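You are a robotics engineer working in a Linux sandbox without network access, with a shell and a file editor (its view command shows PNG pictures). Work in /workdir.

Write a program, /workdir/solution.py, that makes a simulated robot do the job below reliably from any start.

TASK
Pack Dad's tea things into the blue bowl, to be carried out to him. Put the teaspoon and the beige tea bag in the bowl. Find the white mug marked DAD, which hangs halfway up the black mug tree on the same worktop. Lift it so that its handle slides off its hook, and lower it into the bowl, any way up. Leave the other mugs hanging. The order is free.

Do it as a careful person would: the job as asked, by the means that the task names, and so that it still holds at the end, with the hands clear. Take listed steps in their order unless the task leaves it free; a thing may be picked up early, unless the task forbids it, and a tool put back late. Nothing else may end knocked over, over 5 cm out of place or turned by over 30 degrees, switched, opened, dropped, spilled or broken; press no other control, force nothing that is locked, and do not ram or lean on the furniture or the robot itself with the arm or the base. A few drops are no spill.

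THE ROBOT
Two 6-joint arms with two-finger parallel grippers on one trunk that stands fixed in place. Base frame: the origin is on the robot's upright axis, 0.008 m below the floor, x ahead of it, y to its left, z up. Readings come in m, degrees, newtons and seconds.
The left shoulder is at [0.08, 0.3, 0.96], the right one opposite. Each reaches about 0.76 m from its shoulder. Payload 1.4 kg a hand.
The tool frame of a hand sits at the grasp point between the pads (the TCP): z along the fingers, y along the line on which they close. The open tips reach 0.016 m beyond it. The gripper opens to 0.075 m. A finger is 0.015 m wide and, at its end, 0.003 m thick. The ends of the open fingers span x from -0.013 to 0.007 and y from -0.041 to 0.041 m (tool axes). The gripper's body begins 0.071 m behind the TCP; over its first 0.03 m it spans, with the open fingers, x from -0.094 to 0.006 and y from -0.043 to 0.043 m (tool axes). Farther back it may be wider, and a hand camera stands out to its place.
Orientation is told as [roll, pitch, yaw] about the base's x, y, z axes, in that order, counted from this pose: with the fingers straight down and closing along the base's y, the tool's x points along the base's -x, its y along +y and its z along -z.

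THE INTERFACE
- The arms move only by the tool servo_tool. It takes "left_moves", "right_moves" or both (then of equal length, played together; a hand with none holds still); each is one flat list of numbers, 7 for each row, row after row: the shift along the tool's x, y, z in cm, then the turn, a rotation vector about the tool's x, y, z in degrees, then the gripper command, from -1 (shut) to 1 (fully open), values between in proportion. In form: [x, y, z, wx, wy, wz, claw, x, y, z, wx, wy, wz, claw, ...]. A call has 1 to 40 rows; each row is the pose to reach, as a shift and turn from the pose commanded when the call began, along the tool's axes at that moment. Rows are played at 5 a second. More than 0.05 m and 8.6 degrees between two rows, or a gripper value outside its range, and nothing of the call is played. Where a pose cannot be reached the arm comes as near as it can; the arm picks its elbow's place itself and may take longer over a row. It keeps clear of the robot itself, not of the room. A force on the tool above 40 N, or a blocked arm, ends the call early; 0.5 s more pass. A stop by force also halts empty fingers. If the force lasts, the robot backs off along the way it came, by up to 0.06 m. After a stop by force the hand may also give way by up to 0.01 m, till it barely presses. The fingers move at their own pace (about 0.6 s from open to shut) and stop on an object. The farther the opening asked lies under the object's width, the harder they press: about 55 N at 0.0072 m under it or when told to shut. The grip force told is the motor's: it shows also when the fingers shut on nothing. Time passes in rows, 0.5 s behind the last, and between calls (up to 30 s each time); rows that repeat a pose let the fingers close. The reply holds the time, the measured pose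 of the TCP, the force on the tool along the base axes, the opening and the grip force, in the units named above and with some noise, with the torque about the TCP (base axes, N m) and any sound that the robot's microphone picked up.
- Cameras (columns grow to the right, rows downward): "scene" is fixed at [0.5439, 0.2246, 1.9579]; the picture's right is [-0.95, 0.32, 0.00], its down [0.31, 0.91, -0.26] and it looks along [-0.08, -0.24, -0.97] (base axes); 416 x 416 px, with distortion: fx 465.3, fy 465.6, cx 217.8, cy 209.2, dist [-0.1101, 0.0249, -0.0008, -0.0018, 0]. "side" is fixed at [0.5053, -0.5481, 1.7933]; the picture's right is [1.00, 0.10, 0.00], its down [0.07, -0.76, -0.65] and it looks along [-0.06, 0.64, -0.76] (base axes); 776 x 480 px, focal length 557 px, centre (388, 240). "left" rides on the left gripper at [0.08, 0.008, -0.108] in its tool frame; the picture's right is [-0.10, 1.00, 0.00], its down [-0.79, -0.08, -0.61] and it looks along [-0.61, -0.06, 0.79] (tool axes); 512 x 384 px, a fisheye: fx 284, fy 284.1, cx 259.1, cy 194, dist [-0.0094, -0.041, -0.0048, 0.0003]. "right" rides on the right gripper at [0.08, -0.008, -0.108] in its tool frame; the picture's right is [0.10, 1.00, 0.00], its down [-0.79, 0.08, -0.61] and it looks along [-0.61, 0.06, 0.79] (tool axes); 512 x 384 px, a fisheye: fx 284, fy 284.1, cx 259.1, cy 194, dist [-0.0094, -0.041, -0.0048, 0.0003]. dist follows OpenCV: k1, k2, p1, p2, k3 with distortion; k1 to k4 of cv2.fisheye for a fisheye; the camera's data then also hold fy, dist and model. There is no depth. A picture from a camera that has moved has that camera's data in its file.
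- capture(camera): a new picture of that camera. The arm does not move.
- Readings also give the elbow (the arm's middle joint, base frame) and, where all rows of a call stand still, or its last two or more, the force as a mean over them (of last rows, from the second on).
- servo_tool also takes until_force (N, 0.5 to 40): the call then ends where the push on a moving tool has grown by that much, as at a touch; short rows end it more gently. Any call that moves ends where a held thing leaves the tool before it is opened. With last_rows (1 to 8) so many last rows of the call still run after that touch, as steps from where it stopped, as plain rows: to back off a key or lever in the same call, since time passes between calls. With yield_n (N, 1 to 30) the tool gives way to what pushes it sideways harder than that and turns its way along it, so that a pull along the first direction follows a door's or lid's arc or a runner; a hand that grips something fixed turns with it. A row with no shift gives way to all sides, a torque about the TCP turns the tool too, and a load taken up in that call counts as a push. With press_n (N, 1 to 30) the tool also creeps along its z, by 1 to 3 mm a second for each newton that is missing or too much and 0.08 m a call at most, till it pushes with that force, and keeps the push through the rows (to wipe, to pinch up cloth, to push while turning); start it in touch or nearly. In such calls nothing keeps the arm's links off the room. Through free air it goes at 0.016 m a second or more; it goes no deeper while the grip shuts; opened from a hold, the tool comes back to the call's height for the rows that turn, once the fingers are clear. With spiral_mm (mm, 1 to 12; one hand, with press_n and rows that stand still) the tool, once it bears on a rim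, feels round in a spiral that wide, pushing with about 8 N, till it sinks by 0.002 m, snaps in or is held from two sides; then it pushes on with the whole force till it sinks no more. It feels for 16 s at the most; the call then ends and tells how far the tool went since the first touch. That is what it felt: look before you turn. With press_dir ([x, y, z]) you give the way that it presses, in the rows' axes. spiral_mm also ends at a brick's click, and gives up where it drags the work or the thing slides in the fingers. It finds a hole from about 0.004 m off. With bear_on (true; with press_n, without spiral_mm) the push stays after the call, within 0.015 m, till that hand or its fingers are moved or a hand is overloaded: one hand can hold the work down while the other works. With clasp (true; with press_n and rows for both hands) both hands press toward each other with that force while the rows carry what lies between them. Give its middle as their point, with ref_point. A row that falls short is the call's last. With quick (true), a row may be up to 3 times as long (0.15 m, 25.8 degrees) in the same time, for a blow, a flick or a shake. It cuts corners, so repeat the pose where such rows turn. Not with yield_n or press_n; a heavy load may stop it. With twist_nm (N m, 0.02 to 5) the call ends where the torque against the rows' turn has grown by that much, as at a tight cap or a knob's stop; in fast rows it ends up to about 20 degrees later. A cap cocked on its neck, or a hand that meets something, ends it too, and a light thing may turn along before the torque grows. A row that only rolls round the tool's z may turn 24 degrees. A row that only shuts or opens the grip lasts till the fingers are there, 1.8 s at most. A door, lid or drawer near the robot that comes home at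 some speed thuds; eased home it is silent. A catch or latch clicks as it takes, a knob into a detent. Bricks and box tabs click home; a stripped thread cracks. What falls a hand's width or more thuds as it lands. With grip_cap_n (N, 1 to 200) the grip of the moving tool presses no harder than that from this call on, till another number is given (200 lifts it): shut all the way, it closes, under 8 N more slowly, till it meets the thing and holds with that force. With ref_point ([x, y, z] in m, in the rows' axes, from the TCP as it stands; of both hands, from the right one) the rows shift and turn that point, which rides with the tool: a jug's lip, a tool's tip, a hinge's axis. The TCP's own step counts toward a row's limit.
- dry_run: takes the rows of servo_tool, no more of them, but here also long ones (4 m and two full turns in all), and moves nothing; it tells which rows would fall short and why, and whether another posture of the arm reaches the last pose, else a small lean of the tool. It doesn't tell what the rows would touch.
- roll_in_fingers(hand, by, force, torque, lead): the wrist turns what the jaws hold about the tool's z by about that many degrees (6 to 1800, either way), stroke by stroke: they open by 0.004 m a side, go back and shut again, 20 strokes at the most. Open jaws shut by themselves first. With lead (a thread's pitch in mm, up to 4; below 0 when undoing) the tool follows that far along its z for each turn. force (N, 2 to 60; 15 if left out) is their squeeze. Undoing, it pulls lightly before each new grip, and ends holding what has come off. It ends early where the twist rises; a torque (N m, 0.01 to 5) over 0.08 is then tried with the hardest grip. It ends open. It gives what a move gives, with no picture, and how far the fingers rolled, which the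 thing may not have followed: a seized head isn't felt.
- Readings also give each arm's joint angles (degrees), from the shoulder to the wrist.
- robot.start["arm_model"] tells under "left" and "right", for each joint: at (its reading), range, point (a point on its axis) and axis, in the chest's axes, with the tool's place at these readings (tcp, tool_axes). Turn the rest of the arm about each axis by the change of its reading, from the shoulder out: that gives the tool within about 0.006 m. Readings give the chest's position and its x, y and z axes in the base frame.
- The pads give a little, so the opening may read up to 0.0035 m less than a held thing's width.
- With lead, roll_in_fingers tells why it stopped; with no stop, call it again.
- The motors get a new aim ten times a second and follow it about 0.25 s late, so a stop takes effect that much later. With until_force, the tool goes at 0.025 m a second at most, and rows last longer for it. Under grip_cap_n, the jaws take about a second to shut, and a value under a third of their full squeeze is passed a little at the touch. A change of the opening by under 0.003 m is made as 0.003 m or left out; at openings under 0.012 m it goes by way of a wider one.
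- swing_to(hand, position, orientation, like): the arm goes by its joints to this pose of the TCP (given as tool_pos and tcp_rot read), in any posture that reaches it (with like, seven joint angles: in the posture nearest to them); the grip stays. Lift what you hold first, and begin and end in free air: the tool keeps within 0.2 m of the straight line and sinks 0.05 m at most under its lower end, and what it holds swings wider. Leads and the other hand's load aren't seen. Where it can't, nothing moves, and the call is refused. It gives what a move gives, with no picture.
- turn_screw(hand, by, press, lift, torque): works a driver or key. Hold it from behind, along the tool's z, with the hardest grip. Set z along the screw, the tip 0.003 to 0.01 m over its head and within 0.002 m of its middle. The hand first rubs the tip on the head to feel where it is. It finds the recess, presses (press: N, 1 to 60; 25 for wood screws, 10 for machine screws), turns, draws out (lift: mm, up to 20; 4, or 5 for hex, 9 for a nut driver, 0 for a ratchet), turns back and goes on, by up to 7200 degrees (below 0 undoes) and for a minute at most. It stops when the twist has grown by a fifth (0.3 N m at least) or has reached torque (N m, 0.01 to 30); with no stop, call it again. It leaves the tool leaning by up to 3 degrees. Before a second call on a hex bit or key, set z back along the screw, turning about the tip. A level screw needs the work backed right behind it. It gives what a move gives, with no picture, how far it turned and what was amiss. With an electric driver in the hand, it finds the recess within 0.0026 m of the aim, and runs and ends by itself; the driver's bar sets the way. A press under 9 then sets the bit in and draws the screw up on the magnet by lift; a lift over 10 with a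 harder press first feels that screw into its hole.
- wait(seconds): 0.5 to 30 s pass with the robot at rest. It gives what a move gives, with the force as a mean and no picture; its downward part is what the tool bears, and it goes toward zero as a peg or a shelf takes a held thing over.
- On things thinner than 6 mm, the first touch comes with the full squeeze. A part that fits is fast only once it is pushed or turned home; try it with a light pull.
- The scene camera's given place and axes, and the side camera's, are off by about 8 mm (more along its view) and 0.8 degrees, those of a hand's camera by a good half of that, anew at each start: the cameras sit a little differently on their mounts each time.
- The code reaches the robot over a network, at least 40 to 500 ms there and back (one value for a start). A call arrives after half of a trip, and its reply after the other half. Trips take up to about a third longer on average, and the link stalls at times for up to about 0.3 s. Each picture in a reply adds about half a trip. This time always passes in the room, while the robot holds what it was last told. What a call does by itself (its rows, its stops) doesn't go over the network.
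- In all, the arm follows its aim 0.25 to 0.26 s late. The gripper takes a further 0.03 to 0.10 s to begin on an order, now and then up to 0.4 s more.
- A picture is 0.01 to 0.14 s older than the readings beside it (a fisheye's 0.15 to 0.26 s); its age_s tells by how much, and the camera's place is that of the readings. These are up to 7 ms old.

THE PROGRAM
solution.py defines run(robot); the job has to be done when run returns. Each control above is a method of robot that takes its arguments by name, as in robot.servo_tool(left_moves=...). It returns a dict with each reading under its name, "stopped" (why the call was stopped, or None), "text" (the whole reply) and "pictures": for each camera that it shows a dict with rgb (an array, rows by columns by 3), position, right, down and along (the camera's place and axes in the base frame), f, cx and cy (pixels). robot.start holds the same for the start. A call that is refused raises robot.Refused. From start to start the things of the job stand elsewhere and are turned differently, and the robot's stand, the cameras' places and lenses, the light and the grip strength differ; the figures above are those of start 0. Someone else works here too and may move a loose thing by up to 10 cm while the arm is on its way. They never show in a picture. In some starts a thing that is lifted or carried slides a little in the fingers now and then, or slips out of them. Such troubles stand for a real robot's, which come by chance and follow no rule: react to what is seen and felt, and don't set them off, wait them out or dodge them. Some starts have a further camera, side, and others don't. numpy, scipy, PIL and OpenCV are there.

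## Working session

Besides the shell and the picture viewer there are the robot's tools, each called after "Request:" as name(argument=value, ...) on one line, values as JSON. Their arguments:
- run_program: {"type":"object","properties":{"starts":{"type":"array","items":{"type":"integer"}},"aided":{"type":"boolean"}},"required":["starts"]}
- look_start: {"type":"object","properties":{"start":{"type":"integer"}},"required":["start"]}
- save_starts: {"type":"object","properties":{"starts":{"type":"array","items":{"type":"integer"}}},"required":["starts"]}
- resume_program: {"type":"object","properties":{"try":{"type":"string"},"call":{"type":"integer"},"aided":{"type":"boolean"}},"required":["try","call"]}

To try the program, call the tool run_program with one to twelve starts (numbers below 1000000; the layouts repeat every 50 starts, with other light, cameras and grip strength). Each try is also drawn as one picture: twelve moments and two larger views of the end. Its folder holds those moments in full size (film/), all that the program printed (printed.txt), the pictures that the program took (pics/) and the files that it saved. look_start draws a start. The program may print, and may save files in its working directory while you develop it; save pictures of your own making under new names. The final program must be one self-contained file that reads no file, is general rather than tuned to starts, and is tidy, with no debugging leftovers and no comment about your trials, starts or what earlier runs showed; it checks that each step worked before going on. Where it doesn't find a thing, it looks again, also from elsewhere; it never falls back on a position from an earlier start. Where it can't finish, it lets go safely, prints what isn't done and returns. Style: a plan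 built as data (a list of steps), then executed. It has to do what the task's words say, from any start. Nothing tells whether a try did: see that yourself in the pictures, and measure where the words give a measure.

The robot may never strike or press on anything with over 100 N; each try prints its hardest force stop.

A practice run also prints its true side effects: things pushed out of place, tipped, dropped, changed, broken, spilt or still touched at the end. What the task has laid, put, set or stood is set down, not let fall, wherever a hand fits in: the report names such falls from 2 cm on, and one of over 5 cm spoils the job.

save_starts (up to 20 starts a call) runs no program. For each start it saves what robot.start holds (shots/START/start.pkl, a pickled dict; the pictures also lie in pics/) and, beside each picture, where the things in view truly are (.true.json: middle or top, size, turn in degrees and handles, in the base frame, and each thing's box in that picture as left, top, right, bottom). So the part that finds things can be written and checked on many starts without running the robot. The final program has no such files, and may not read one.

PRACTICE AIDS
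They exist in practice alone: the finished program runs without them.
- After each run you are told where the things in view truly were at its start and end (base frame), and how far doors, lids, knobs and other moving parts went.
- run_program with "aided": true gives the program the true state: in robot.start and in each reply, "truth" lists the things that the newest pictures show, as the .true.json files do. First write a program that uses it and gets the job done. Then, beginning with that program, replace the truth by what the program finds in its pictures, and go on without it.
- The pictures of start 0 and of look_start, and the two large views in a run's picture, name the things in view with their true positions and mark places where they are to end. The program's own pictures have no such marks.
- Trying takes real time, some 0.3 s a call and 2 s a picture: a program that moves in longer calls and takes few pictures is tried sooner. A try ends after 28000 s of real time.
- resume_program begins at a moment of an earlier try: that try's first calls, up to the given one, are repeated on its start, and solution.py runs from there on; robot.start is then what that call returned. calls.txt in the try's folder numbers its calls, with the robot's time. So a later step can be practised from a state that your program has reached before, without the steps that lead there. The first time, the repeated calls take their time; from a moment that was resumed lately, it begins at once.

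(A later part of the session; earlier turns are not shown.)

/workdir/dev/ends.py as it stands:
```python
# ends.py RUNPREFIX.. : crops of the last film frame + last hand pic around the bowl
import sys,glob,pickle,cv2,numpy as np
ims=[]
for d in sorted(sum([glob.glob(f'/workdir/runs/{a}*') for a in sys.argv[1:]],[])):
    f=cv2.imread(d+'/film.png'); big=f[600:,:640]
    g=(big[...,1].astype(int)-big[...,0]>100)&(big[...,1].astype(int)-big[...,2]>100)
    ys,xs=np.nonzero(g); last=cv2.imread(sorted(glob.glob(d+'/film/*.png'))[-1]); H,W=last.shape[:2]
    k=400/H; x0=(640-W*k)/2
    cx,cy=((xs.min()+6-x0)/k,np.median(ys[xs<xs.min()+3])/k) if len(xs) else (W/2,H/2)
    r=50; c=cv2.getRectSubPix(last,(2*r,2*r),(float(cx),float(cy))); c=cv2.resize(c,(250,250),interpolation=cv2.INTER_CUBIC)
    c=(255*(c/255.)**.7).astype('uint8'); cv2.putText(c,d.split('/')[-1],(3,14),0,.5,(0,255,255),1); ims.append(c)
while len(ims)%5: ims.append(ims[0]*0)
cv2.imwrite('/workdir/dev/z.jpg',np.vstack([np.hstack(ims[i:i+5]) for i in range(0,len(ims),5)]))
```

Request:
run_program(starts=[301,305,309,313,317,322,326,330,335,339,343,348])

```text
start 301: the program ran to its end; ended at 224 s after 126 calls; force stops 0; side effects: none; picture: runs/032_start301/film.png
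truly, at the start (base frame, m): teaspoon middle [0.499, -0.119, 0.919], turned 111.0 degrees; cereal bowl middle [0.531, 0.07, 0.947], turned 76.0 degrees; tea bag middle [0.6, 0.222, 0.919], turned 119.0 degrees; mug middle [0.668, 0.215, 1.107], turned 169.0 degrees; microwave stop button middle [0.676, -0.413, 0.963], slid to -0.0 (shut 0.0, open 0.002); microwave start button middle [0.68, -0.456, 0.963], slid to -0.0 (shut 0.0, open 0.002); microwave door middle [0.675, -0.194, 1.06], turned to 0.0 degrees (shut 0.0, open 100.0); microwave time dial middle [0.669, -0.435, 1.064], turned to 0.0 degrees (shut 0.0, open 330.0); mug middle [0.713, 0.274, 0.992], turned 114.0 degrees; mug middle [0.7, 0.135, 0.992], turned -126.0 degrees
truly, at the end (base frame, m): teaspoon middle [0.529, 0.035, 0.962], turned 135.0 degrees; cereal bowl middle [0.531, 0.07, 0.947], turned 76.0 degrees; tea bag middle [0.532, 0.07, 0.926], turned 136.0 degrees; mug middle [0.521, 0.081, 0.998], turned 159.0 degrees; microwave door middle [0.675, -0.194, 1.06], turned to 0.0 degrees (shut 0.0, open 100.0)
truly, parts that move: microwave stop button slides from 0 (shut) to 2 (open) mm: -0 at the start, -0 to -0 on the way, -0 at the end; microwave start button slides from 0 (shut) to 2 (open) mm: -0 at the start, -0 to -0 on the way, -0 at the end; microwave door turns from 0 (shut) to 100 (open) degrees: 0 at the start, 0 to 0 on the way, 0 at the end; microwave time dial turns from 0 (shut) to 330 (open) degrees: 0 at the start, 0 to 0 on the way, 0 at the end; microwave turntable turns from 0 (shut) to 90 (open) degrees: 0 at the start, 0 to 0 on the way, 0 at the end; pan cupboard door turns from 0 (shut) to 108 (open) degrees: 0 at the start, 0 to 0 on the way, 0 at the end

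start 305: the program ran to its end; ended at 222 s after 123 calls; force stops 0; side effects: none; picture: runs/032_start305/film.png
truly, at the start (base frame, m): teaspoon middle [0.513, -0.127, 0.917], turned 170.0 degrees; cereal bowl middle [0.505, 0.034, 0.944], turned 12.0 degrees; tea bag middle [0.615, 0.182, 0.917], turned -143.0 degrees; mug middle [0.673, 0.142, 1.104], turned 158.0 degrees; microwave stop button middle [0.559, -0.475, 0.96], slid to -0.0 (shut 0.0, open 0.002); microwave start button middle [0.554, -0.518, 0.96], slid to -0.0 (shut 0.0, open 0.002); microwave door middle [0.601, -0.26, 1.057], turned to 0.0 degrees (shut 0.0, open 100.0); microwave time dial middle [0.547, -0.495, 1.062], turned to 0.0 degrees (shut 0.0, open 330.0); mug middle [0.729, 0.19, 0.989], turned 103.0 degrees; mug middle [0.689, 0.057, 0.989], turned -137.0 degrees; mug tree middle [0.747, 0.112, 1.121], turned -97.0 degrees
truly, at the end (base frame, m): teaspoon middle [0.553, 0.054, 0.965], turned -109.0 degrees; cereal bowl middle [0.505, 0.034, 0.944], turned 12.0 degrees; tea bag middle [0.501, 0.041, 0.928], turned -147.0 degrees; mug middle [0.487, 0.012, 0.987], turned 174.0 degrees; microwave door middle [0.601, -0.26, 1.057], turned to 0.0 degrees (shut 0.0, open 100.0); microwave time dial middle [0.547, -0.495, 1.062], turned to 0.0 degrees (shut 0.0, open 330.0); microwave stop button middle [0.559, -0.475, 0.96], slid to -0.0 (shut 0.0, open 0.002); microwave start button middle [0.554, -0.518, 0.96], slid to -0.0 (shut 0.0, open 0.002)
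truly, parts that move: microwave stop button slides from 0 (shut) to 2 (open) mm: -0 at the start, -0 to -0 on the way, -0 at the end; microwave start button slides from 0 (shut) to 2 (open) mm: -0 at the start, -0 to -0 on the way, -0 at the end; microwave door turns from 0 (shut) to 100 (open) degrees: 0 at the start, 0 to 0 on the way, 0 at the end; microwave time dial turns from 0 (shut) to 330 (open) degrees: 0 at the start, 0 to 0 on the way, 0 at the end; microwave turntable turns from 0 (shut) to 90 (open) degrees: 0 at the start, 0 to 0 on the way, 0 at the end; pan cupboard door turns from 0 (shut) to 108 (open) degrees: 0 at the start, 0 to 0 on the way, 0 at the end

start 309: the program ran to its end; ended at 195 s after 112 calls; force stops 0; side effects: none; picture: runs/032_start309/film.png
truly, at the start (base frame, m): teaspoon middle [0.569, -0.266, 0.907], turned 140.0 degrees; cereal bowl middle [0.568, -0.062, 0.934], turned 145.0 degrees; tea bag middle [0.554, 0.163, 0.907], turned 57.0 degrees; mug middle [0.742, 0.135, 1.094], turned 161.0 degrees; microwave stop button middle [0.628, -0.451, 0.95], slid to -0.0 (shut 0.0, open 0.002); microwave start button middle [0.625, -0.494, 0.95], slid to -0.0 (shut 0.0, open 0.002); microwave door middle [0.659, -0.235, 1.047], turned to 0.0 degrees (shut 0.0, open 100.0); microwave time dial middle [0.617, -0.472, 1.052], turned to 0.0 degrees (shut 0.0, open 330.0); mug middle [0.796, 0.187, 0.979], turned 106.0 degrees; microwave turntable middle [0.833, -0.255, 0.952], turned to 0.0 degrees (shut 0.0, open 90.0)
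truly, at the end (base frame, m): teaspoon middle [0.574, -0.092, 0.948], turned 153.0 degrees; cereal bowl middle [0.567, -0.062, 0.934], turned 143.0 degrees; tea bag middle [0.567, -0.063, 0.914], turned 61.0 degrees; mug middle [0.571, -0.039, 0.983], turned 102.0 degrees; microwave door middle [0.659, -0.235, 1.047], turned to 0.0 degrees (shut 0.0, open 100.0); microwave time dial middle [0.617, -0.472, 1.052], turned to 0.0 degrees (shut 0.0, open 330.0)
truly, parts that move: microwave stop button slides from 0 (shut) to 2 (open) mm: -0 at the start, -0 to -0 on the way, -0 at the end; microwave start button slides from 0 (shut) to 2 (open) mm: -0 at the start, -0 to -0 on the way, -0 at the end; microwave door turns from 0 (shut) to 100 (open) degrees: 0 at the start, 0 to 0 on the way, 0 at the end; microwave time dial turns from 0 (shut) to 330 (open) degrees: 0 at the start, 0 to 0 on the way, 0 at the end; microwave turntable turns from 0 (shut) to 90 (open) degrees: 0 at the start, 0 to 0 on the way, 0 at the end; pan cupboard door turns from 0 (shut) to 108 (open) degrees: 0 at the start, 0 to 0 on the way, 0 at the end

start 313: the program ran to its end; ended at 215 s after 118 calls; force stops 0; side effects: none; picture: runs/032_start313/film.png
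truly, at the start (base frame, m): teaspoon middle [0.509, -0.21, 0.914], turned 158.0 degrees; cereal bowl middle [0.561, -0.024, 0.941], turned -93.0 degrees; tea bag middle [0.585, 0.148, 0.914], turned 159.0 degrees; mug middle [0.7, 0.089, 1.102], turned 162.0 degrees; microwave stop button middle [0.626, -0.476, 0.957], slid to -0.0 (shut 0.0, open 0.002); microwave door middle [0.655, -0.26, 1.054], turned to 0.0 degrees (shut 0.0, open 100.0); microwave start button middle [0.624, -0.52, 0.957], slid to -0.0 (shut 0.0, open 0.002); microwave time dial middle [0.616, -0.497, 1.059], turned to 0.0 degrees (shut 0.0, open 330.0); mug middle [0.754, 0.141, 0.987], turned 107.0 degrees
truly, at the end (base frame, m): teaspoon middle [0.606, -0.003, 0.961], turned 155.0 degrees; cereal bowl middle [0.56, -0.024, 0.941], turned -95.0 degrees; tea bag middle [0.561, -0.024, 0.921], turned 154.0 degrees; mug middle [0.554, -0.04, 0.983], turned -163.0 degrees; microwave door middle [0.655, -0.26, 1.054], turned to 0.0 degrees (shut 0.0, open 100.0); microwave time dial middle [0.616, -0.497, 1.059], turned to 0.0 degrees (shut 0.0, open 330.0)
truly, parts that move: microwave stop button slides from 0 (shut) to 2 (open) mm: -0 at the start, -0 to -0 on the way, -0 at the end; microwave door turns from 0 (shut) to 100 (open) degrees: 0 at the start, 0 to 0 on the way, 0 at the end; microwave start button slides from 0 (shut) to 2 (open) mm: -0 at the start, -0 to -0 on the way, -0 at the end; microwave time dial turns from 0 (shut) to 330 (open) degrees: 0 at the start, 0 to 0 on the way, 0 at the end; microwave turntable turns from 0 (shut) to 90 (open) degrees: 0 at the start, 0 to 0 on the way, 0 at the end; pan cupboard door turns from 0 (shut) to 108 (open) degrees: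 0 at the start, 0 to 0 on the way, 0 at the end

start 317: the program ran to its end; ended at 208 s after 121 calls; force stops 0; side effects: none; picture: runs/032_start317/film.png
truly, at the start (base frame, m): teaspoon middle [0.594, -0.027, 0.922], turned 107.0 degrees; cereal bowl middle [0.524, 0.143, 0.949], turned -88.0 degrees; tea bag middle [0.46, 0.275, 0.922], turned 65.0 degrees; mug middle [0.651, 0.269, 1.11], turned 167.0 degrees; microwave stop button middle [0.635, -0.365, 0.966], slid to -0.0 (shut 0.0, open 0.002); microwave start button middle [0.637, -0.409, 0.966], slid to -0.0 (shut 0.0, open 0.002); microwave time dial middle [0.627, -0.387, 1.067], turned to 0.0 degrees (shut 0.0, open 330.0); mug middle [0.68, 0.187, 0.995], turned -128.0 degrees; microwave door middle [0.643, -0.147, 1.062], turned to 0.0 degrees (shut 0.0, open 100.0); mug middle [0.699, 0.325, 0.995], turned 112.0 degrees; mug tree middle [0.729, 0.251, 1.126], turned -88.0 degrees
truly, at the end (base frame, m): teaspoon middle [0.522, 0.108, 0.962], turned 120.0 degrees; cereal bowl middle [0.524, 0.143, 0.949], turned -88.0 degrees; tea bag middle [0.535, 0.136, 0.934], turned 63.0 degrees; mug middle [0.508, 0.155, 0.988], turned -148.0 degrees; microwave time dial middle [0.627, -0.387, 1.067], turned to 0.0 degrees (shut 0.0, open 330.0); microwave door middle [0.643, -0.147, 1.062], turned to 0.0 degrees (shut 0.0, open 100.0); microwave stop button middle [0.635, -0.365, 0.966], slid to -0.0 (shut 0.0, open 0.002); mug middle [0.68, 0.187, 0.995], turned -128.0 degrees; microwave start button middle [0.637, -0.409, 0.966], slid to -0.0 (shut 0.0, open 0.002)
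truly, parts that move: microwave stop button slides from 0 (shut) to 2 (open) mm: -0 at the start, -0 to -0 on the way, -0 at the end; microwave start button slides from 0 (shut) to 2 (open) mm: -0 at the start, -0 to -0 on the way, -0 at the end; microwave time dial turns from 0 (shut) to 330 (open) degrees: 0 at the start, 0 to 0 on the way, 0 at the end; microwave door turns from 0 (shut) to 100 (open) degrees: 0 at the start, 0 to 0 on the way, 0 at the end; microwave turntable turns from 0 (shut) to 90 (open) degrees: 0 at the start, 0 to 0 on the way, 0 at the end; pan cupboard door turns from 0 (shut) to 108 (open) degrees: 0 at the start, 0 to 0 on the way, 0 at the end

start 322: the program ran to its end; ended at 426 s after 201 calls; force stops 0; side effects: teaspoon was let fall 3 cm into its place; picture: runs/032_start322/film.png
truly, at the start (base frame, m): teaspoon middle [0.649, -0.1, 0.923], turned 111.0 degrees; cereal bowl middle [0.642, 0.08, 0.95], turned -89.0 degrees; tea bag middle [0.567, 0.209, 0.923], turned -116.0 degrees; mug middle [0.773, 0.203, 1.11], turned 166.0 degrees; microwave stop button middle [0.686, -0.391, 0.966], slid to -0.0 (shut 0.0, open 0.002); microwave start button middle [0.686, -0.435, 0.966], slid to -0.0 (shut 0.0, open 0.002); microwave time dial middle [0.677, -0.413, 1.068], turned to 0.0 degrees (shut 0.0, open 330.0); microwave door middle [0.699, -0.173, 1.063], turned to 0.0 degrees (shut 0.0, open 100.0); bakeware cupboard door middle [0.548, -0.498, 0.518], turned to 0.0 degrees (shut 0.0, open 108.0); mug middle [0.822, 0.258, 0.995], turned 111.0 degrees
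truly, at the end (base frame, m): teaspoon middle [0.659, 0.125, 0.968], turned -164.0 degrees; cereal bowl middle [0.641, 0.084, 0.95], turned -92.0 degrees; tea bag middle [0.641, 0.084, 0.93], turned -119.0 degrees; mug middle [0.645, 0.083, 0.99], turned 85.0 degrees; microwave door middle [0.699, -0.173, 1.063], turned to -0.0 degrees (shut 0.0, open 100.0); microwave time dial middle [0.677, -0.413, 1.068], turned to 0.0 degrees (shut 0.0, open 330.0)
truly, parts that move: microwave stop button slides from 0 (shut) to 2 (open) mm: -0 at the start, -0 to -0 on the way, -0 at the end; microwave start button slides from 0 (shut) to 2 (open) mm: -0 at the start, -0 to -0 on the way, -0 at the end; microwave time dial turns from 0 (shut) to 330 (open) degrees: 0 at the start, 0 to 0 on the way, 0 at the end; microwave door turns from 0 (shut) to 100 (open) degrees: 0 at the start, 0 to 0 on the way, -0 at the end; bakeware cupboard door turns from 0 (shut) to 108 (open) degrees: 0 at the start, 0 to 0 on the way, 0 at the end; microwave turntable turns from 0 (shut) to 90 (open) degrees: 0 at the start, 0 to 0 on the way, 0 at the end; pan cupboard door turns from 0 (shut) to 108 (open) degrees: 0 at the start, 0 to 0 on the way, 0 at the end
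Trying to put the teaspoon in the bowl: the hand does not get to its place
Trying to put the teaspoon in the bowl: stopped in row 3 (left hand): the held thing left the tool; the commanded pose is now the measured one
Trying to put the teaspoon in the bowl: the fingers do not get down to the worktop
Trying to put the teaspoon in the bowl: the teaspoon lies otherwise than the grip was planned for
Trying to lower the mug marked DAD into the bowl: the mug lies otherwise than the grip was planned for

start 326: the program ran to its end; ended at 209 s after 120 calls; force stops 0; side effects: none; picture: runs/032_start326/film.png
truly, at the start (base frame, m): teaspoon middle [0.508, -0.03, 0.913], turned -177.0 degrees; cereal bowl middle [0.562, 0.081, 0.94], turned -97.0 degrees; tea bag middle [0.582, 0.209, 0.913], turned -22.0 degrees; mug middle [0.707, 0.185, 1.1], turned 158.0 degrees; microwave stop button middle [0.589, -0.453, 0.956], slid to -0.0 (shut 0.0, open 0.002); microwave start button middle [0.584, -0.497, 0.956], slid to -0.0 (shut 0.0, open 0.002); microwave time dial middle [0.578, -0.474, 1.058], turned to 0.0 degrees (shut 0.0, open 330.0); microwave door middle [0.632, -0.239, 1.053], turned to 0.0 degrees (shut 0.0, open 100.0); mug middle [0.764, 0.234, 0.985], turned 103.0 degrees; mug middle [0.723, 0.1, 0.985], turned -137.0 degrees; mug tree middle [0.782, 0.155, 1.116], turned -97.0 degrees
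truly, at the end (base frame, m): teaspoon middle [0.582, 0.118, 0.955], turned -153.0 degrees; cereal bowl middle [0.561, 0.081, 0.94], turned -97.0 degrees; tea bag middle [0.576, 0.078, 0.926], turned -26.0 degrees; mug middle [0.535, 0.08, 0.976], turned 112.0 degrees; microwave door middle [0.632, -0.239, 1.053], turned to 0.0 degrees (shut 0.0, open 100.0); microwave time dial middle [0.578, -0.474, 1.058], turned to 0.0 degrees (shut 0.0, open 330.0); microwave stop button middle [0.589, -0.453, 0.956], slid to -0.0 (shut 0.0, open 0.002); microwave start button middle [0.584, -0.497, 0.956], slid to -0.0 (shut 0.0, open 0.002)
truly, parts that move: microwave stop button slides from 0 (shut) to 2 (open) mm: -0 at the start, -0 to -0 on the way, -0 at the end; microwave start button slides from 0 (shut) to 2 (open) mm: -0 at the start, -0 to -0 on the way, -0 at the end; microwave time dial turns from 0 (shut) to 330 (open) degrees: 0 at the start, 0 to 0 on the way, 0 at the end; microwave door turns from 0 (shut) to 100 (open) degrees: 0 at the start, 0 to 0 on the way, 0 at the end; microwave turntable turns from 0 (shut) to 90 (open) degrees: 0 at the start, 0 to 0 on the way, 0 at the end; pan cupboard door turns from 0 (shut) to 108 (open) degrees: 0 at the start, 0 to 0 on the way, 0 at the end

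start 330: the program ran to its end; ended at 220 s after 115 calls; force stops 0; side effects: none; picture: runs/032_start330/film.png
truly, at the start (base frame, m): teaspoon middle [0.561, -0.099, 0.909], turned -69.0 degrees; cereal bowl middle [0.548, 0.139, 0.936], turned 1.0 degrees; tea bag middle [0.577, 0.298, 0.909], turned -47.0 degrees; mug middle [0.702, 0.281, 1.096], turned 167.0 degrees; microwave stop button middle [0.689, -0.36, 0.952], slid to -0.0 (shut 0.0, open 0.002); microwave start button middle [0.69, -0.404, 0.952], slid to -0.0 (shut 0.0, open 0.002); microwave time dial middle [0.68, -0.382, 1.054], turned to 0.0 degrees (shut 0.0, open 330.0); mug middle [0.732, 0.199, 0.981], turned -128.0 degrees; mug middle [0.75, 0.338, 0.981], turned 112.0 degrees; microwave door middle [0.696, -0.142, 1.049], turned to 0.0 degrees (shut 0.0, open 100.0); mug tree middle [0.78, 0.263, 1.112], turned -88.0 degrees; bakeware cupboard door middle [0.554, -0.471, 0.504], turned to 0.0 degrees (shut 0.0, open 108.0)
truly, at the end (base frame, m): teaspoon middle [0.528, 0.115, 0.947], turned 18.0 degrees; cereal bowl middle [0.548, 0.139, 0.936], turned 1.0 degrees; tea bag middle [0.526, 0.129, 0.924], turned 31.0 degrees; mug middle [0.539, 0.155, 0.979], turned -145.0 degrees; microwave time dial middle [0.68, -0.382, 1.054], turned to 0.0 degrees (shut 0.0, open 330.0); microwave door middle [0.696, -0.142, 1.049], turned to 0.0 degrees (shut 0.0, open 100.0)
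truly, parts that move: microwave stop button slides from 0 (shut) to 2 (open) mm: -0 at the start, -0 to -0 on the way, -0 at the end; microwave start button slides from 0 (shut) to 2 (open) mm: -0 at the start, -0 to -0 on the way, -0 at the end; microwave time dial turns from 0 (shut) to 330 (open) degrees: 0 at the start, 0 to 0 on the way, 0 at the end; microwave door turns from 0 (shut) to 100 (open) degrees: 0 at the start, 0 to 0 on the way, 0 at the end; bakeware cupboard door turns from 0 (shut) to 108 (open) degrees: 0 at the start, 0 to 0 on the way, 0 at the end; microwave turntable turns from 0 (shut) to 90 (open) degrees: 0 at the start, 0 to 0 on the way, 0 at the end; pan cupboard door turns from 0 (shut) to 108 (open) degrees: 0 at the start, 0 to 0 on the way, 0 at the end

start 335: the program ran to its end; ended at 221 s after 119 calls; force stops 0; side effects: none; picture: runs/032_start335/film.png
truly, at the start (base frame, m): teaspoon middle [0.554, -0.13, 0.914], turned -33.0 degrees; cereal bowl middle [0.572, 0.117, 0.941], turned -163.0 degrees; tea bag middle [0.616, 0.272, 0.914], turned 140.0 degrees; mug middle [0.722, 0.268, 1.102], turned 165.0 degrees; microwave stop button middle [0.678, -0.384, 0.957], slid to -0.0 (shut 0.0, open 0.002); microwave start button middle [0.677, -0.428, 0.957], slid to -0.0 (shut 0.0, open 0.002); microwave time dial middle [0.669, -0.406, 1.059], turned to 0.0 degrees (shut 0.0, open 330.0); microwave door middle [0.695, -0.167, 1.054], turned to 0.0 degrees (shut 0.0, open 100.0); mug middle [0.747, 0.185, 0.987], turned -130.0 degrees; mug middle [0.772, 0.323, 0.987], turned 110.0 degrees; mug tree middle [0.799, 0.247, 1.118], turned -90.0 degrees; bakeware cupboard door middle [0.538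, -0.488, 0.51], turned to 0.0 degrees (shut 0.0, open 108.0)
truly, at the end (base frame, m): teaspoon middle [0.587, 0.151, 0.958], turned -84.0 degrees; cereal bowl middle [0.572, 0.117, 0.941], turned -163.0 degrees; tea bag middle [0.572, 0.118, 0.921], turned 164.0 degrees; mug middle [0.575, 0.112, 0.988], turned 105.0 degrees; microwave time dial middle [0.669, -0.406, 1.059], turned to 0.0 degrees (shut 0.0, open 330.0); microwave door middle [0.695, -0.167, 1.054], turned to 0.0 degrees (shut 0.0, open 100.0)
truly, parts that move: microwave stop button slides from 0 (shut) to 2 (open) mm: -0 at the start, -0 to -0 on the way, -0 at the end; microwave start button slides from 0 (shut) to 2 (open) mm: -0 at the start, -0 to -0 on the way, -0 at the end; microwave time dial turns from 0 (shut) to 330 (open) degrees: 0 at the start, 0 to 0 on the way, 0 at the end; microwave door turns from 0 (shut) to 100 (open) degrees: 0 at the start, 0 to 0 on the way, 0 at the end; bakeware cupboard door turns from 0 (shut) to 108 (open) degrees: 0 at the start, 0 to 0 on the way, 0 at the end; microwave turntable turns from 0 (shut) to 90 (open) degrees: 0 at the start, 0 to 0 on the way, 0 at the end; pan cupboard door turns from 0 (shut) to 108 (open) degrees: 0 at the start, 0 to 0 on the way, 0 at the end

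start 339: the program ran to its end; ended at 240 s after 124 calls; force stops 0; side effects: none; picture: runs/032_start339/film.png
truly, at the start (base frame, m): teaspoon middle [0.498, -0.104, 0.912], turned 58.0 degrees; cereal bowl middle [0.538, 0.164, 0.939], turned -87.0 degrees; tea bag middle [0.545, 0.301, 0.912], turned 1.0 degrees; mug middle [0.664, 0.291, 1.099], turned 168.0 degrees; microwave stop button middle [0.655, -0.345, 0.955], slid to -0.0 (shut 0.0, open 0.002); microwave start button middle [0.657, -0.389, 0.955], slid to -0.0 (shut 0.0, open 0.002); microwave time dial middle [0.647, -0.368, 1.057], turned to 0.0 degrees (shut 0.0, open 330.0); microwave door middle [0.66, -0.127, 1.052], turned to 0.0 degrees (shut 0.0, open 100.0); mug middle [0.694, 0.21, 0.984], turned -127.0 degrees; mug middle [0.711, 0.348, 0.984], turned 113.0 degrees; bakeware cupboard door middle [0.521, -0.457, 0.507], turned to 0.0 degrees (shut 0.0, open 108.0); mug tree middle [0.742, 0.274, 1.116], turned -87.0 degrees
truly, at the end (base frame, m): teaspoon middle [0.531, 0.137, 0.951], turned 107.0 degrees; cereal bowl middle [0.537, 0.164, 0.939], turned -87.0 degrees; tea bag middle [0.538, 0.163, 0.919], turned -45.0 degrees; mug middle [0.562, 0.172, 0.991], turned 34.0 degrees; microwave time dial middle [0.647, -0.368, 1.057], turned to 0.0 degrees (shut 0.0, open 330.0); microwave door middle [0.66, -0.127, 1.052], turned to 0.0 degrees (shut 0.0, open 100.0); microwave stop button middle [0.655, -0.345, 0.955], slid to -0.0 (shut 0.0, open 0.002)
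truly, parts that move: microwave stop button slides from 0 (shut) to 2 (open) mm: -0 at the start, -0 to -0 on the way, -0 at the end; microwave start button slides from 0 (shut) to 2 (open) mm: -0 at the start, -0 to -0 on the way, -0 at the end; microwave time dial turns from 0 (shut) to 330 (open) degrees: 0 at the start, 0 to 0 on the way, 0 at the end; microwave door turns from 0 (shut) to 100 (open) degrees: 0 at the start, 0 to 0 on the way, 0 at the end; bakeware cupboard door turns from 0 (shut) to 108 (open) degrees: 0 at the start, 0 to 0 on the way, 0 at the end; microwave turntable turns from 0 (shut) to 90 (open) degrees: 0 at the start, 0 to 0 on the way, 0 at the end; pan cupboard door turns from 0 (shut) to 108 (open) degrees: 0 at the start, 0 to 0 on the way, 0 at the end
Trying to put the tea bag in the bowl: stopped in row 7 (left hand): the held thing left the tool; the commanded pose is now the measured one
The tea bag has fallen into the bowl

start 343: the program ran to its end; ended at 201 s after 113 calls; force stops 0; side effects: none; picture: runs/032_start343/film.png
truly, at the start (base frame, m): teaspoon middle [0.686, -0.173, 0.919], turned -141.0 degrees; cereal bowl middle [0.579, -0.02, 0.946], turned -45.0 degrees; tea bag middle [0.496, 0.069, 0.919], turned -143.0 degrees; mug middle [0.587, 0.159, 1.107], turned -150.0 degrees; mug middle [0.584, 0.234, 0.992], turned 155.0 degrees; mug tree middle [0.657, 0.199, 1.123], turned -45.0 degrees; mug middle [0.664, 0.119, 0.992], turned -85.0 degrees; mug middle [0.678, 0.277, 1.107], turned 75.0 degrees
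truly, at the end (base frame, m): teaspoon middle [0.607, -0.033, 0.96], turned -157.0 degrees; cereal bowl middle [0.579, -0.02, 0.946], turned -45.0 degrees; tea bag middle [0.58, -0.019, 0.926], turned -127.0 degrees; mug middle [0.563, -0.003, 0.995], turned 157.0 degrees; mug middle [0.584, 0.234, 0.992], turned 155.0 degrees; mug middle [0.678, 0.277, 1.107], turned 75.0 degrees; mug tree middle [0.657, 0.199, 1.123], turned -45.0 degrees; mug middle [0.664, 0.119, 0.992], turned -85.0 degrees
truly, parts that move: microwave door turns from 0 (shut) to 100 (open) degrees: 0 at the start, 0 to 0 on the way, 0 at the end; microwave turntable turns from 0 (shut) to 90 (open) degrees: 0 at the start, 0 to 0 on the way, 0 at the end; pan cupboard door turns from 0 (shut) to 108 (open) degrees: 0 at the start, 0 to 0 on the way, 0 at the end; microwave time dial turns from 0 (shut) to 330 (open) degrees: 0 at the start, 0 to 0 on the way, 0 at the end; microwave stop button slides from 0 (shut) to 2 (open) mm: -0 at the start, -0 to -0 on the way, -0 at the end; microwave start button slides from 0 (shut) to 2 (open) mm: -0 at the start, -0 to -0 on the way, -0 at the end

start 348: the program ran to its end; ended at 299 s after 127 calls; force stops 0; side effects: none; picture: runs/032_start348/film.png
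truly, at the start (base frame, m): teaspoon middle [0.541, -0.204, 0.912], turned 67.0 degrees; cereal bowl middle [0.547, 0.021, 0.939], turned -90.0 degrees; tea bag middle [0.547, 0.214, 0.912], turned -33.0 degrees; mug middle [0.679, 0.142, 1.099], turned 165.0 degrees; microwave stop button middle [0.667, -0.45, 0.955], slid to -0.0 (shut 0.0, open 0.002); microwave door middle [0.683, -0.233, 1.052], turned to 0.0 degrees (shut 0.0, open 100.0); microwave start button middle [0.666, -0.494, 0.955], slid to -0.0 (shut 0.0, open 0.002); microwave time dial middle [0.657, -0.472, 1.057], turned to 0.0 degrees (shut 0.0, open 330.0); mug middle [0.729, 0.197, 0.984], turned 110.0 degrees; mug middle [0.705, 0.059, 0.984], turned -130.0 degrees; mug tree middle [0.756, 0.121, 1.116], turned -90.0 degrees
truly, at the end (base frame, m): teaspoon middle [0.581, -0.003, 0.956], turned 94.0 degrees; cereal bowl middle [0.547, 0.021, 0.939], turned -90.0 degrees; tea bag middle [0.546, 0.021, 0.919], turned -35.0 degrees; mug middle [0.526, 0.028, 0.987], turned -179.0 degrees; microwave door middle [0.683, -0.233, 1.052], turned to 0.0 degrees (shut 0.0, open 100.0)
truly, parts that move: microwave stop button slides from 0 (shut) to 2 (open) mm: -0 at the start, -0 to -0 on the way, -0 at the end; microwave door turns from 0 (shut) to 100 (open) degrees: 0 at the start, 0 to 0 on the way, 0 at the end; microwave start button slides from 0 (shut) to 2 (open) mm: -0 at the start, -0 to -0 on the way, -0 at the end; microwave time dial turns from 0 (shut) to 330 (open) degrees: 0 at the start, 0 to 0 on the way, 0 at the end; microwave turntable turns from 0 (shut) to 90 (open) degrees: 0 at the start, 0 to 0 on the way, 0 at the end; pan cupboard door turns from 0 (shut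) to 108 (open) degrees: 0 at the start, 0 to 0 on the way, 0 at the end
```

```bash
cd /workdir && python3 dev/ends.py 032; cut -c1-150 runs/032_start322/calls.txt | sed -n 40,165p
```

```text
40 97.1 s servo_tool
41 97.5 s capture
42 98.2 s capture
43 98.9 s capture
44 105.3 s servo_tool
45 105.7 s capture
46 108.8 s servo_tool
47 109.2 s capture
48 112.2 s servo_tool
49 113.6 s servo_tool
50 115.1 s servo_tool
51 116.5 s servo_tool
52 118.3 s servo_tool
53 121.1 s servo_tool
54 127.4 s servo_tool
55 127.8 s capture
56 134.6 s servo_tool
57 135.0 s capture
58 137.9 s servo_tool
59 138.3 s capture
60 141.2 s servo_tool
61 142.5 s servo_tool
62 142.8 s capture
63 145.5 s servo_tool
64 146.8 s servo_tool
65 148.1 s servo_tool
66 149.3 s servo_tool
67 150.6 s servo_tool
68 151.9 s servo_tool
69 153.3 s servo_tool
70 154.6 s servo_tool
71 157.5 s servo_tool
72 159.0 s servo_tool
73 161.5 s servo_tool
74 163.9 s servo_tool
75 165.8 s servo_tool
76 168.1 s servo_tool
77 170.9 s servo_tool
78 176.6 s servo_tool
79 176.9 s capture
80 185.8 s servo_tool
81 186.2 s capture
82 189.3 s servo_tool
83 189.7 s capture
84 192.9 s servo_tool
85 194.4 s servo_tool
86 195.9 s servo_tool
87 197.1 s servo_tool
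88 197.6 s capture
89 199.2 s servo_tool
90 200.4 s servo_tool
91 201.7 s servo_tool
92 203.0 s servo_tool
93 204.5 s servo_tool
94 206.4 s servo_tool
95 209.1 s servo_tool
96 210.6 s servo_tool
97 216.9 s servo_tool
98 217.4 s capture
99 225.0 s servo_tool
100 225.5 s capture
101 228.5 s servo_tool
102 228.9 s capture
103 232.0 s servo_tool
104 233.5 s servo_tool
105 234.9 s servo_tool
106 235.2 s capture
107 237.4 s servo_tool
108 240.1 s servo_tool
109 246.4 s servo_tool
110 246.8 s capture
111 254.8 s servo_tool
112 255.2 s capture
113 258.5 s servo_tool
114 258.9 s capture
115 261.9 s servo_tool
116 262.3 s capture
117 264.1 s servo_tool
118 265.4 s servo_tool
119 266.7 s servo_tool
120 268.0 s servo_tool
121 269.3 s servo_tool
122 270.6 s servo_tool
123 271.9 s servo_tool
124 273.2 s servo_tool
125 274.5 s servo_tool
126 277.3 s servo_tool
127 278.7 s servo_tool
128 280.4 s servo_tool
129 280.8 s capture
130 283.6 s servo_tool
131 285.4 s servo_tool
132 286.7 s servo_tool
133 287.1 s capture
134 288.0 s capture
135 293.5 s servo_tool
136 293.9 s capture
137 298.8 s servo_tool
138 300.2 s servo_tool
139 300.6 s capture
140 303.8 s servo_tool
141 305.9 s servo_tool
142 308.8 s servo_tool
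143 314.2 s servo_tool
144 314.6 s capture
145 315.3 s capture
146 315.9 s capture
147 321.8 s servo_tool
148 322.2 s capture
149 325.6 s servo_tool
150 325.9 s capture
151 328.8 s servo_tool
152 329.2 s capture
153 331.6 s servo_tool
154 333.2 s servo_tool
155 334.7 s servo_tool
156 336.2 s servo_tool
157 337.7 s servo_tool
158 339.2 s servo_tool
159 341.9 s servo_tool
160 347.5 s servo_tool
161 348.0 s capture
162 354.0 s servo_tool
163 354.4 s capture
164 358.2 s servo_tool
165 358.6 s capture
```

View /workdir/dev/z.jpg

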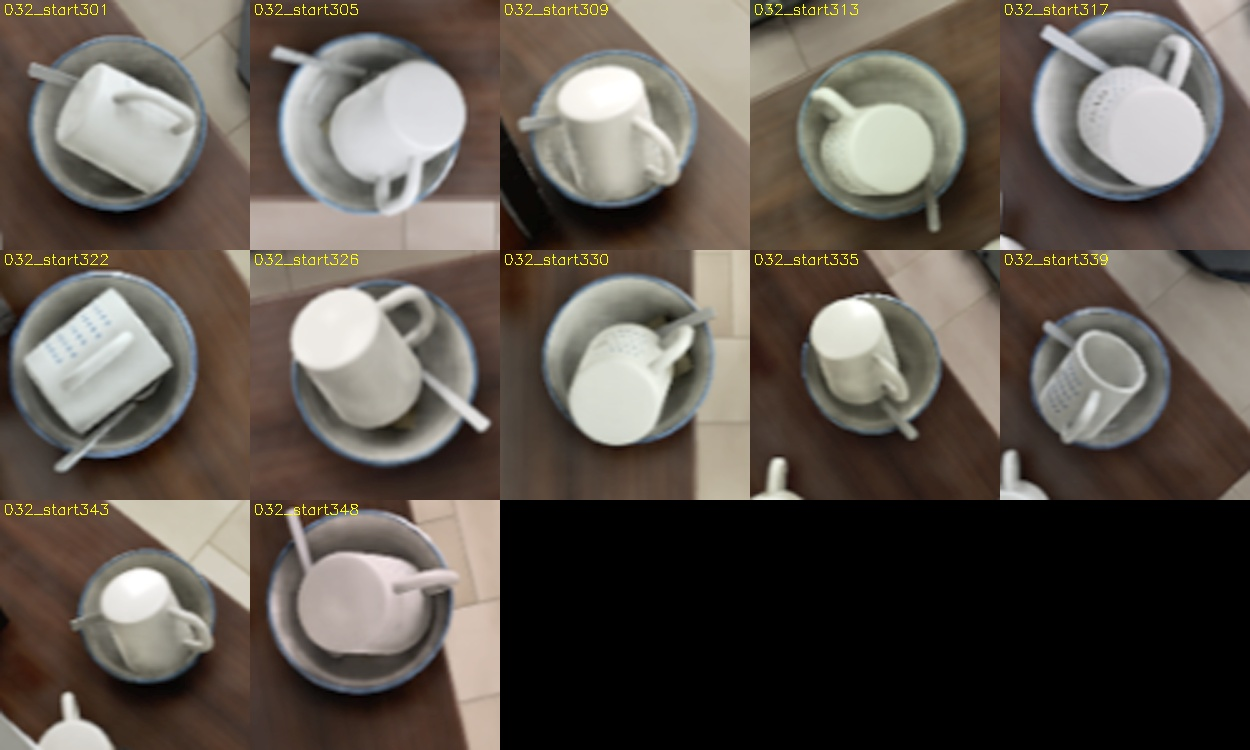

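View /workdir/runs/032_start322/film.png

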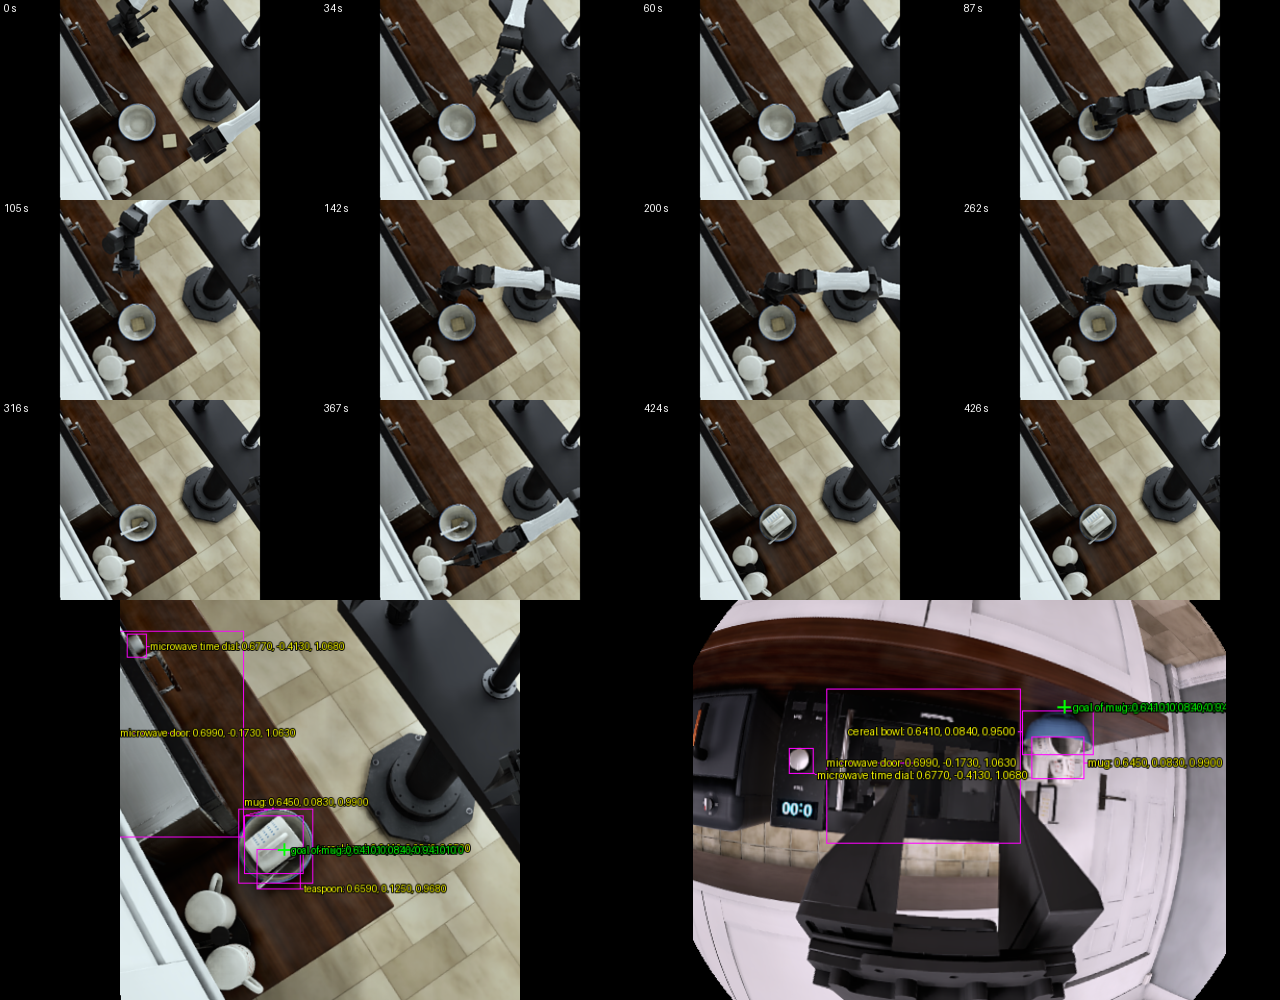

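```bash
cd /workdir && cp solution.py dev/final_032.py && ./mk && cat src/g_arm.py
```

```text
# ------------------------------------------------------------------------------------ motion

STIFFNESS = np.radians([80, 80, 80, 10, 10, 10])            # N m for each degree that a joint trails
FRICTION = np.array([0.19, 0.72, 0.46, 0.36, 0.34, 0.28])   # degrees that a moving joint trails


class Arm:
    """Moves one arm to true poses, making up for its joints' errors, friction and sag."""

    def __init__(self, robot, world, side):
        self.robot, self.world, self.side = robot, world, side
        self.aim = world.reading[side]
        self.opening = FULL_OPENING
        self.sense = np.zeros(6)                # which way each joint last went
        self.bias = np.zeros(6)                 # what each joint has lately fallen short
        self.weight, self.weight_at = 0.0, np.zeros(3)

    def tool(self):
        return self.world.tool(self.side)

    def as_read(self, tool):
        """What the joints would read with the tool truly at this pose."""
        play = twist(self.world.part(self.side + " play"))
        return joints_for(self.side, tool @ inv(play)) - self.world.part(self.side)

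    def sag(self, q):
        """By how much each joint gives way under a load of one newton."""
        tools = links(self.side, q[:, None] + 0.01 * np.eye(7, 6, -1))[-1]
        heights = place(tools, self.weight_at[None])[..., 0, 2]
        return (heights[:, 1:] - heights[:, :1]) / np.radians(0.01) / STIFFNESS

    def shortfall(self, goal):
        """The joints' turns that lead on to a near pose, kept small where the arm is almost straight."""
        weights = (1000, 1000, 1000, 4, 4, 4)
        tools = links(self.side, self.world.joints(self.side) + 0.01 * np.eye(7, 6, -1))[-1]
        slopes = untwist(inv(tools[0]) @ tools[1:]) * weights / 0.01
        return np.linalg.solve(slopes @ slopes.T + np.eye(6), slopes @ (untwist(inv(self.tool()) @ goal) * weights))

    def send(self, aims, **options):
        for part in np.array_split(aims, len(aims) // 31 + 1):
            moves = untwist(inv(self.aim) @ part) * (100, 100, 100, 1, 1, 1)
            rows = np.c_[moves, np.full(len(part), 2 * self.opening / FULL_OPENING - 1)]
            try:
                reply = self.robot.servo_tool(**{f"{self.side}_moves": rows.ravel().tolist()}, **options)
            except self.robot.Refused as refusal:
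                raise Setback(f"the move was refused: {refusal}") from None
            self.world.note(reply)
            self.aim = self.world.reading[self.side] if reply["stopped"] else part[-1]
            if reply["stopped"]:
                raise Setback(reply["stopped"])

    def follow(self, tools, weight=None):
        """Go on from the first pose through the others, a row each, and take up or shed weight."""
        q = self.as_read(tools)
        senses = [self.sense]
        for turn in np.diff(q, axis=0):
            senses.append(np.clip(senses[-1] + turn / 0.1, -1, 1))
        weights = np.linspace(self.weight, self.weight if weight is None else weight, len(q))
        self.sense, self.weight = senses[-1], weights[-1]
        aims = [self.aim]
        for aim in links(self.side, q + self.bias + senses * FRICTION + weights[:, None] * self.sag(q))[-1][1:]:
            distance, angle = apart(aims[-1], aim)
            aims.extend(between(aims[-1], aim, 2 + int(max(distance / 0.045, angle / 8)))[1:])
        self.send(np.array(aims[1:] + aims[-1:]))

    def check_arrival(self, goal, within):
        """Stop pushing if the tool has not come that near to the goal."""
        if apart(self.tool(), goal)[0] > within:
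            self.bias = np.zeros(6)
            self.follow(np.array([self.tool()] * 2))
            raise Setback("the hand does not get to its place")

    def play(self, path, step):
        """Go along a dense path, easing in and out."""
        distance, angle = apart(path[:-1], path[1:])
        run = np.r_[0, np.cumsum(np.maximum(distance / step, angle / 4.5) + 1e-9)]
        s = np.linspace(0, 1, int(1.5 * run[-1]) + 2)
        chosen = np.searchsorted(run, (s - 0.5 * np.sin(2 * np.pi * s) / (2 * np.pi)) * run[-1])
        self.follow(path[np.minimum(chosen, len(path) - 1)])
        self.check_arrival(path[-1], 0.035)

    def travel(self, goal, stop_short=0.0):
        """Go through free air to a pose, or to a point of the way that much before it."""
        carried = [HAND_BALLS, finger_balls(max(self.opening, self.world.width[self.side]))]
        load = self.world.borne_by(self.side)
        carried += [balls(place(inv(self.tool()) @ self.world.pose(name), SKIN[name]), 0) for name in load]
        tools = links(self.side, choose_route(self.world, self.side, goal, np.vstack(carried)))[-1]
        tools = tools[:1 + np.argmax(apart(tools, tools[-1])[0] < stop_short + 1e-6)]
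        if len(tools) > 1:
            self.bias = self.bias / 2
            self.play(tools, 0.022 if load else 0.032)

    def glide(self, goal, step=0.012, within=0.015):
        """Go straight to a pose, and learn from each miss until the tool is within that distance or is held up."""
        before, miss = self.bias, np.inf
        for _ in range(5):
            self.play(between(self.tool(), goal, 60), step)
            self.bias = np.clip(self.bias + 0.7 * self.shortfall(goal), -2.5, 2.5)
            last_miss, miss = miss, apart(self.tool(), goal)[0]
            if miss < within:
                return
            if miss > max(0.0075, 0.85 * last_miss):
                break
        self.bias = before
        self.check_arrival(goal, within + 0.003)

    def lower(self, goal, doubt, push=0.005):
        """Step down until the tool stays push behind, or is doubt under the goal; tell how far over it that is."""
        step = 0.003
        gap = self.tool()[2, 3] - goal[2, 3]
        for height in np.arange(gap - step, -doubt - push - step, -step):
            self.follow(along(Z, (height + step, height)) @ goal)
            before, gap = gap, self.tool()[2, 3] - goal[2, 3]
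            if before - gap < step / 2 and gap - height > (push if height < -push else 0.012):
                break
        return gap

    def bear(self, weight):
        """Take up or shed a load's weight without moving."""
        if weight != self.weight:
            self.bias = np.zeros(6)
            self.follow(np.array([self.tool()] * 8), weight)

    def jaws(self, opening, force=200):
        """Open or shut the fingers, and wait until they stand still."""
        self.opening = opening
        for rows in (5, 3, 3, 3, 3, 3):
            before = self.world.width[self.side]
            self.send(np.array([self.aim] * rows), grip_cap_n=force)
            if abs(self.world.width[self.side] - (opening or before)) < 0.001:
                break
```

Request:
run_program(starts=[322], aided=true)

```text
start 322: the program ran to its end; ended at 366 s after 175 calls; force stops 0; side effects: none; picture: runs/033_start322/film.png
truly, at the start (base frame, m): teaspoon middle [0.649, -0.1, 0.923], turned 111.0 degrees; cereal bowl middle [0.642, 0.08, 0.95], turned -89.0 degrees; tea bag middle [0.567, 0.209, 0.923], turned -116.0 degrees; mug middle [0.773, 0.203, 1.11], turned 166.0 degrees; microwave stop button middle [0.686, -0.391, 0.966], slid to -0.0 (shut 0.0, open 0.002); microwave start button middle [0.686, -0.435, 0.966], slid to -0.0 (shut 0.0, open 0.002); microwave time dial middle [0.677, -0.413, 1.068], turned to 0.0 degrees (shut 0.0, open 330.0); microwave door middle [0.699, -0.173, 1.063], turned to 0.0 degrees (shut 0.0, open 100.0); bakeware cupboard door middle [0.548, -0.498, 0.518], turned to 0.0 degrees (shut 0.0, open 108.0); mug middle [0.822, 0.258, 0.995], turned 111.0 degrees
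truly, at the end (base frame, m): teaspoon middle [0.664, 0.111, 0.965], turned -162.0 degrees; cereal bowl middle [0.642, 0.08, 0.95], turned -89.0 degrees; tea bag middle [0.643, 0.079, 0.929], turned -109.0 degrees; mug middle [0.625, 0.063, 1.0], turned -152.0 degrees; microwave door middle [0.699, -0.173, 1.063], turned to 0.0 degrees (shut 0.0, open 100.0); microwave time dial middle [0.677, -0.413, 1.068], turned to 0.0 degrees (shut 0.0, open 330.0)
truly, parts that move: microwave stop button slides from 0 (shut) to 2 (open) mm: -0 at the start, -0 to -0 on the way, -0 at the end; microwave start button slides from 0 (shut) to 2 (open) mm: -0 at the start, -0 to -0 on the way, -0 at the end; microwave time dial turns from 0 (shut) to 330 (open) degrees: 0 at the start, 0 to 0 on the way, 0 at the end; microwave door turns from 0 (shut) to 100 (open) degrees: 0 at the start, 0 to 0 on the way, 0 at the end; bakeware cupboard door turns from 0 (shut) to 108 (open) degrees: 0 at the start, 0 to 0 on the way, 0 at the end; microwave turntable turns from 0 (shut) to 90 (open) degrees: 0 at the start, 0 to 0 on the way, 0 at the end; pan cupboard door turns from 0 (shut) to 108 (open) degrees: 0 at the start, 0 to 0 on the way, 0 at the end
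c51 teaspoon: the teaspoon lies otherwise than the grip was planned for
c80 teaspoon: the hand does not get to its place
chg0.00 gap-2 bag:l t25 l0 s0 w44 chg0.45 gap-3 gap-2 gap-3 oon:l t40 l1 s30 w21 chg0.40 dad[0.79 0.  ] mug:l t91 l0 s0 w10 gap6 chg0.93
```

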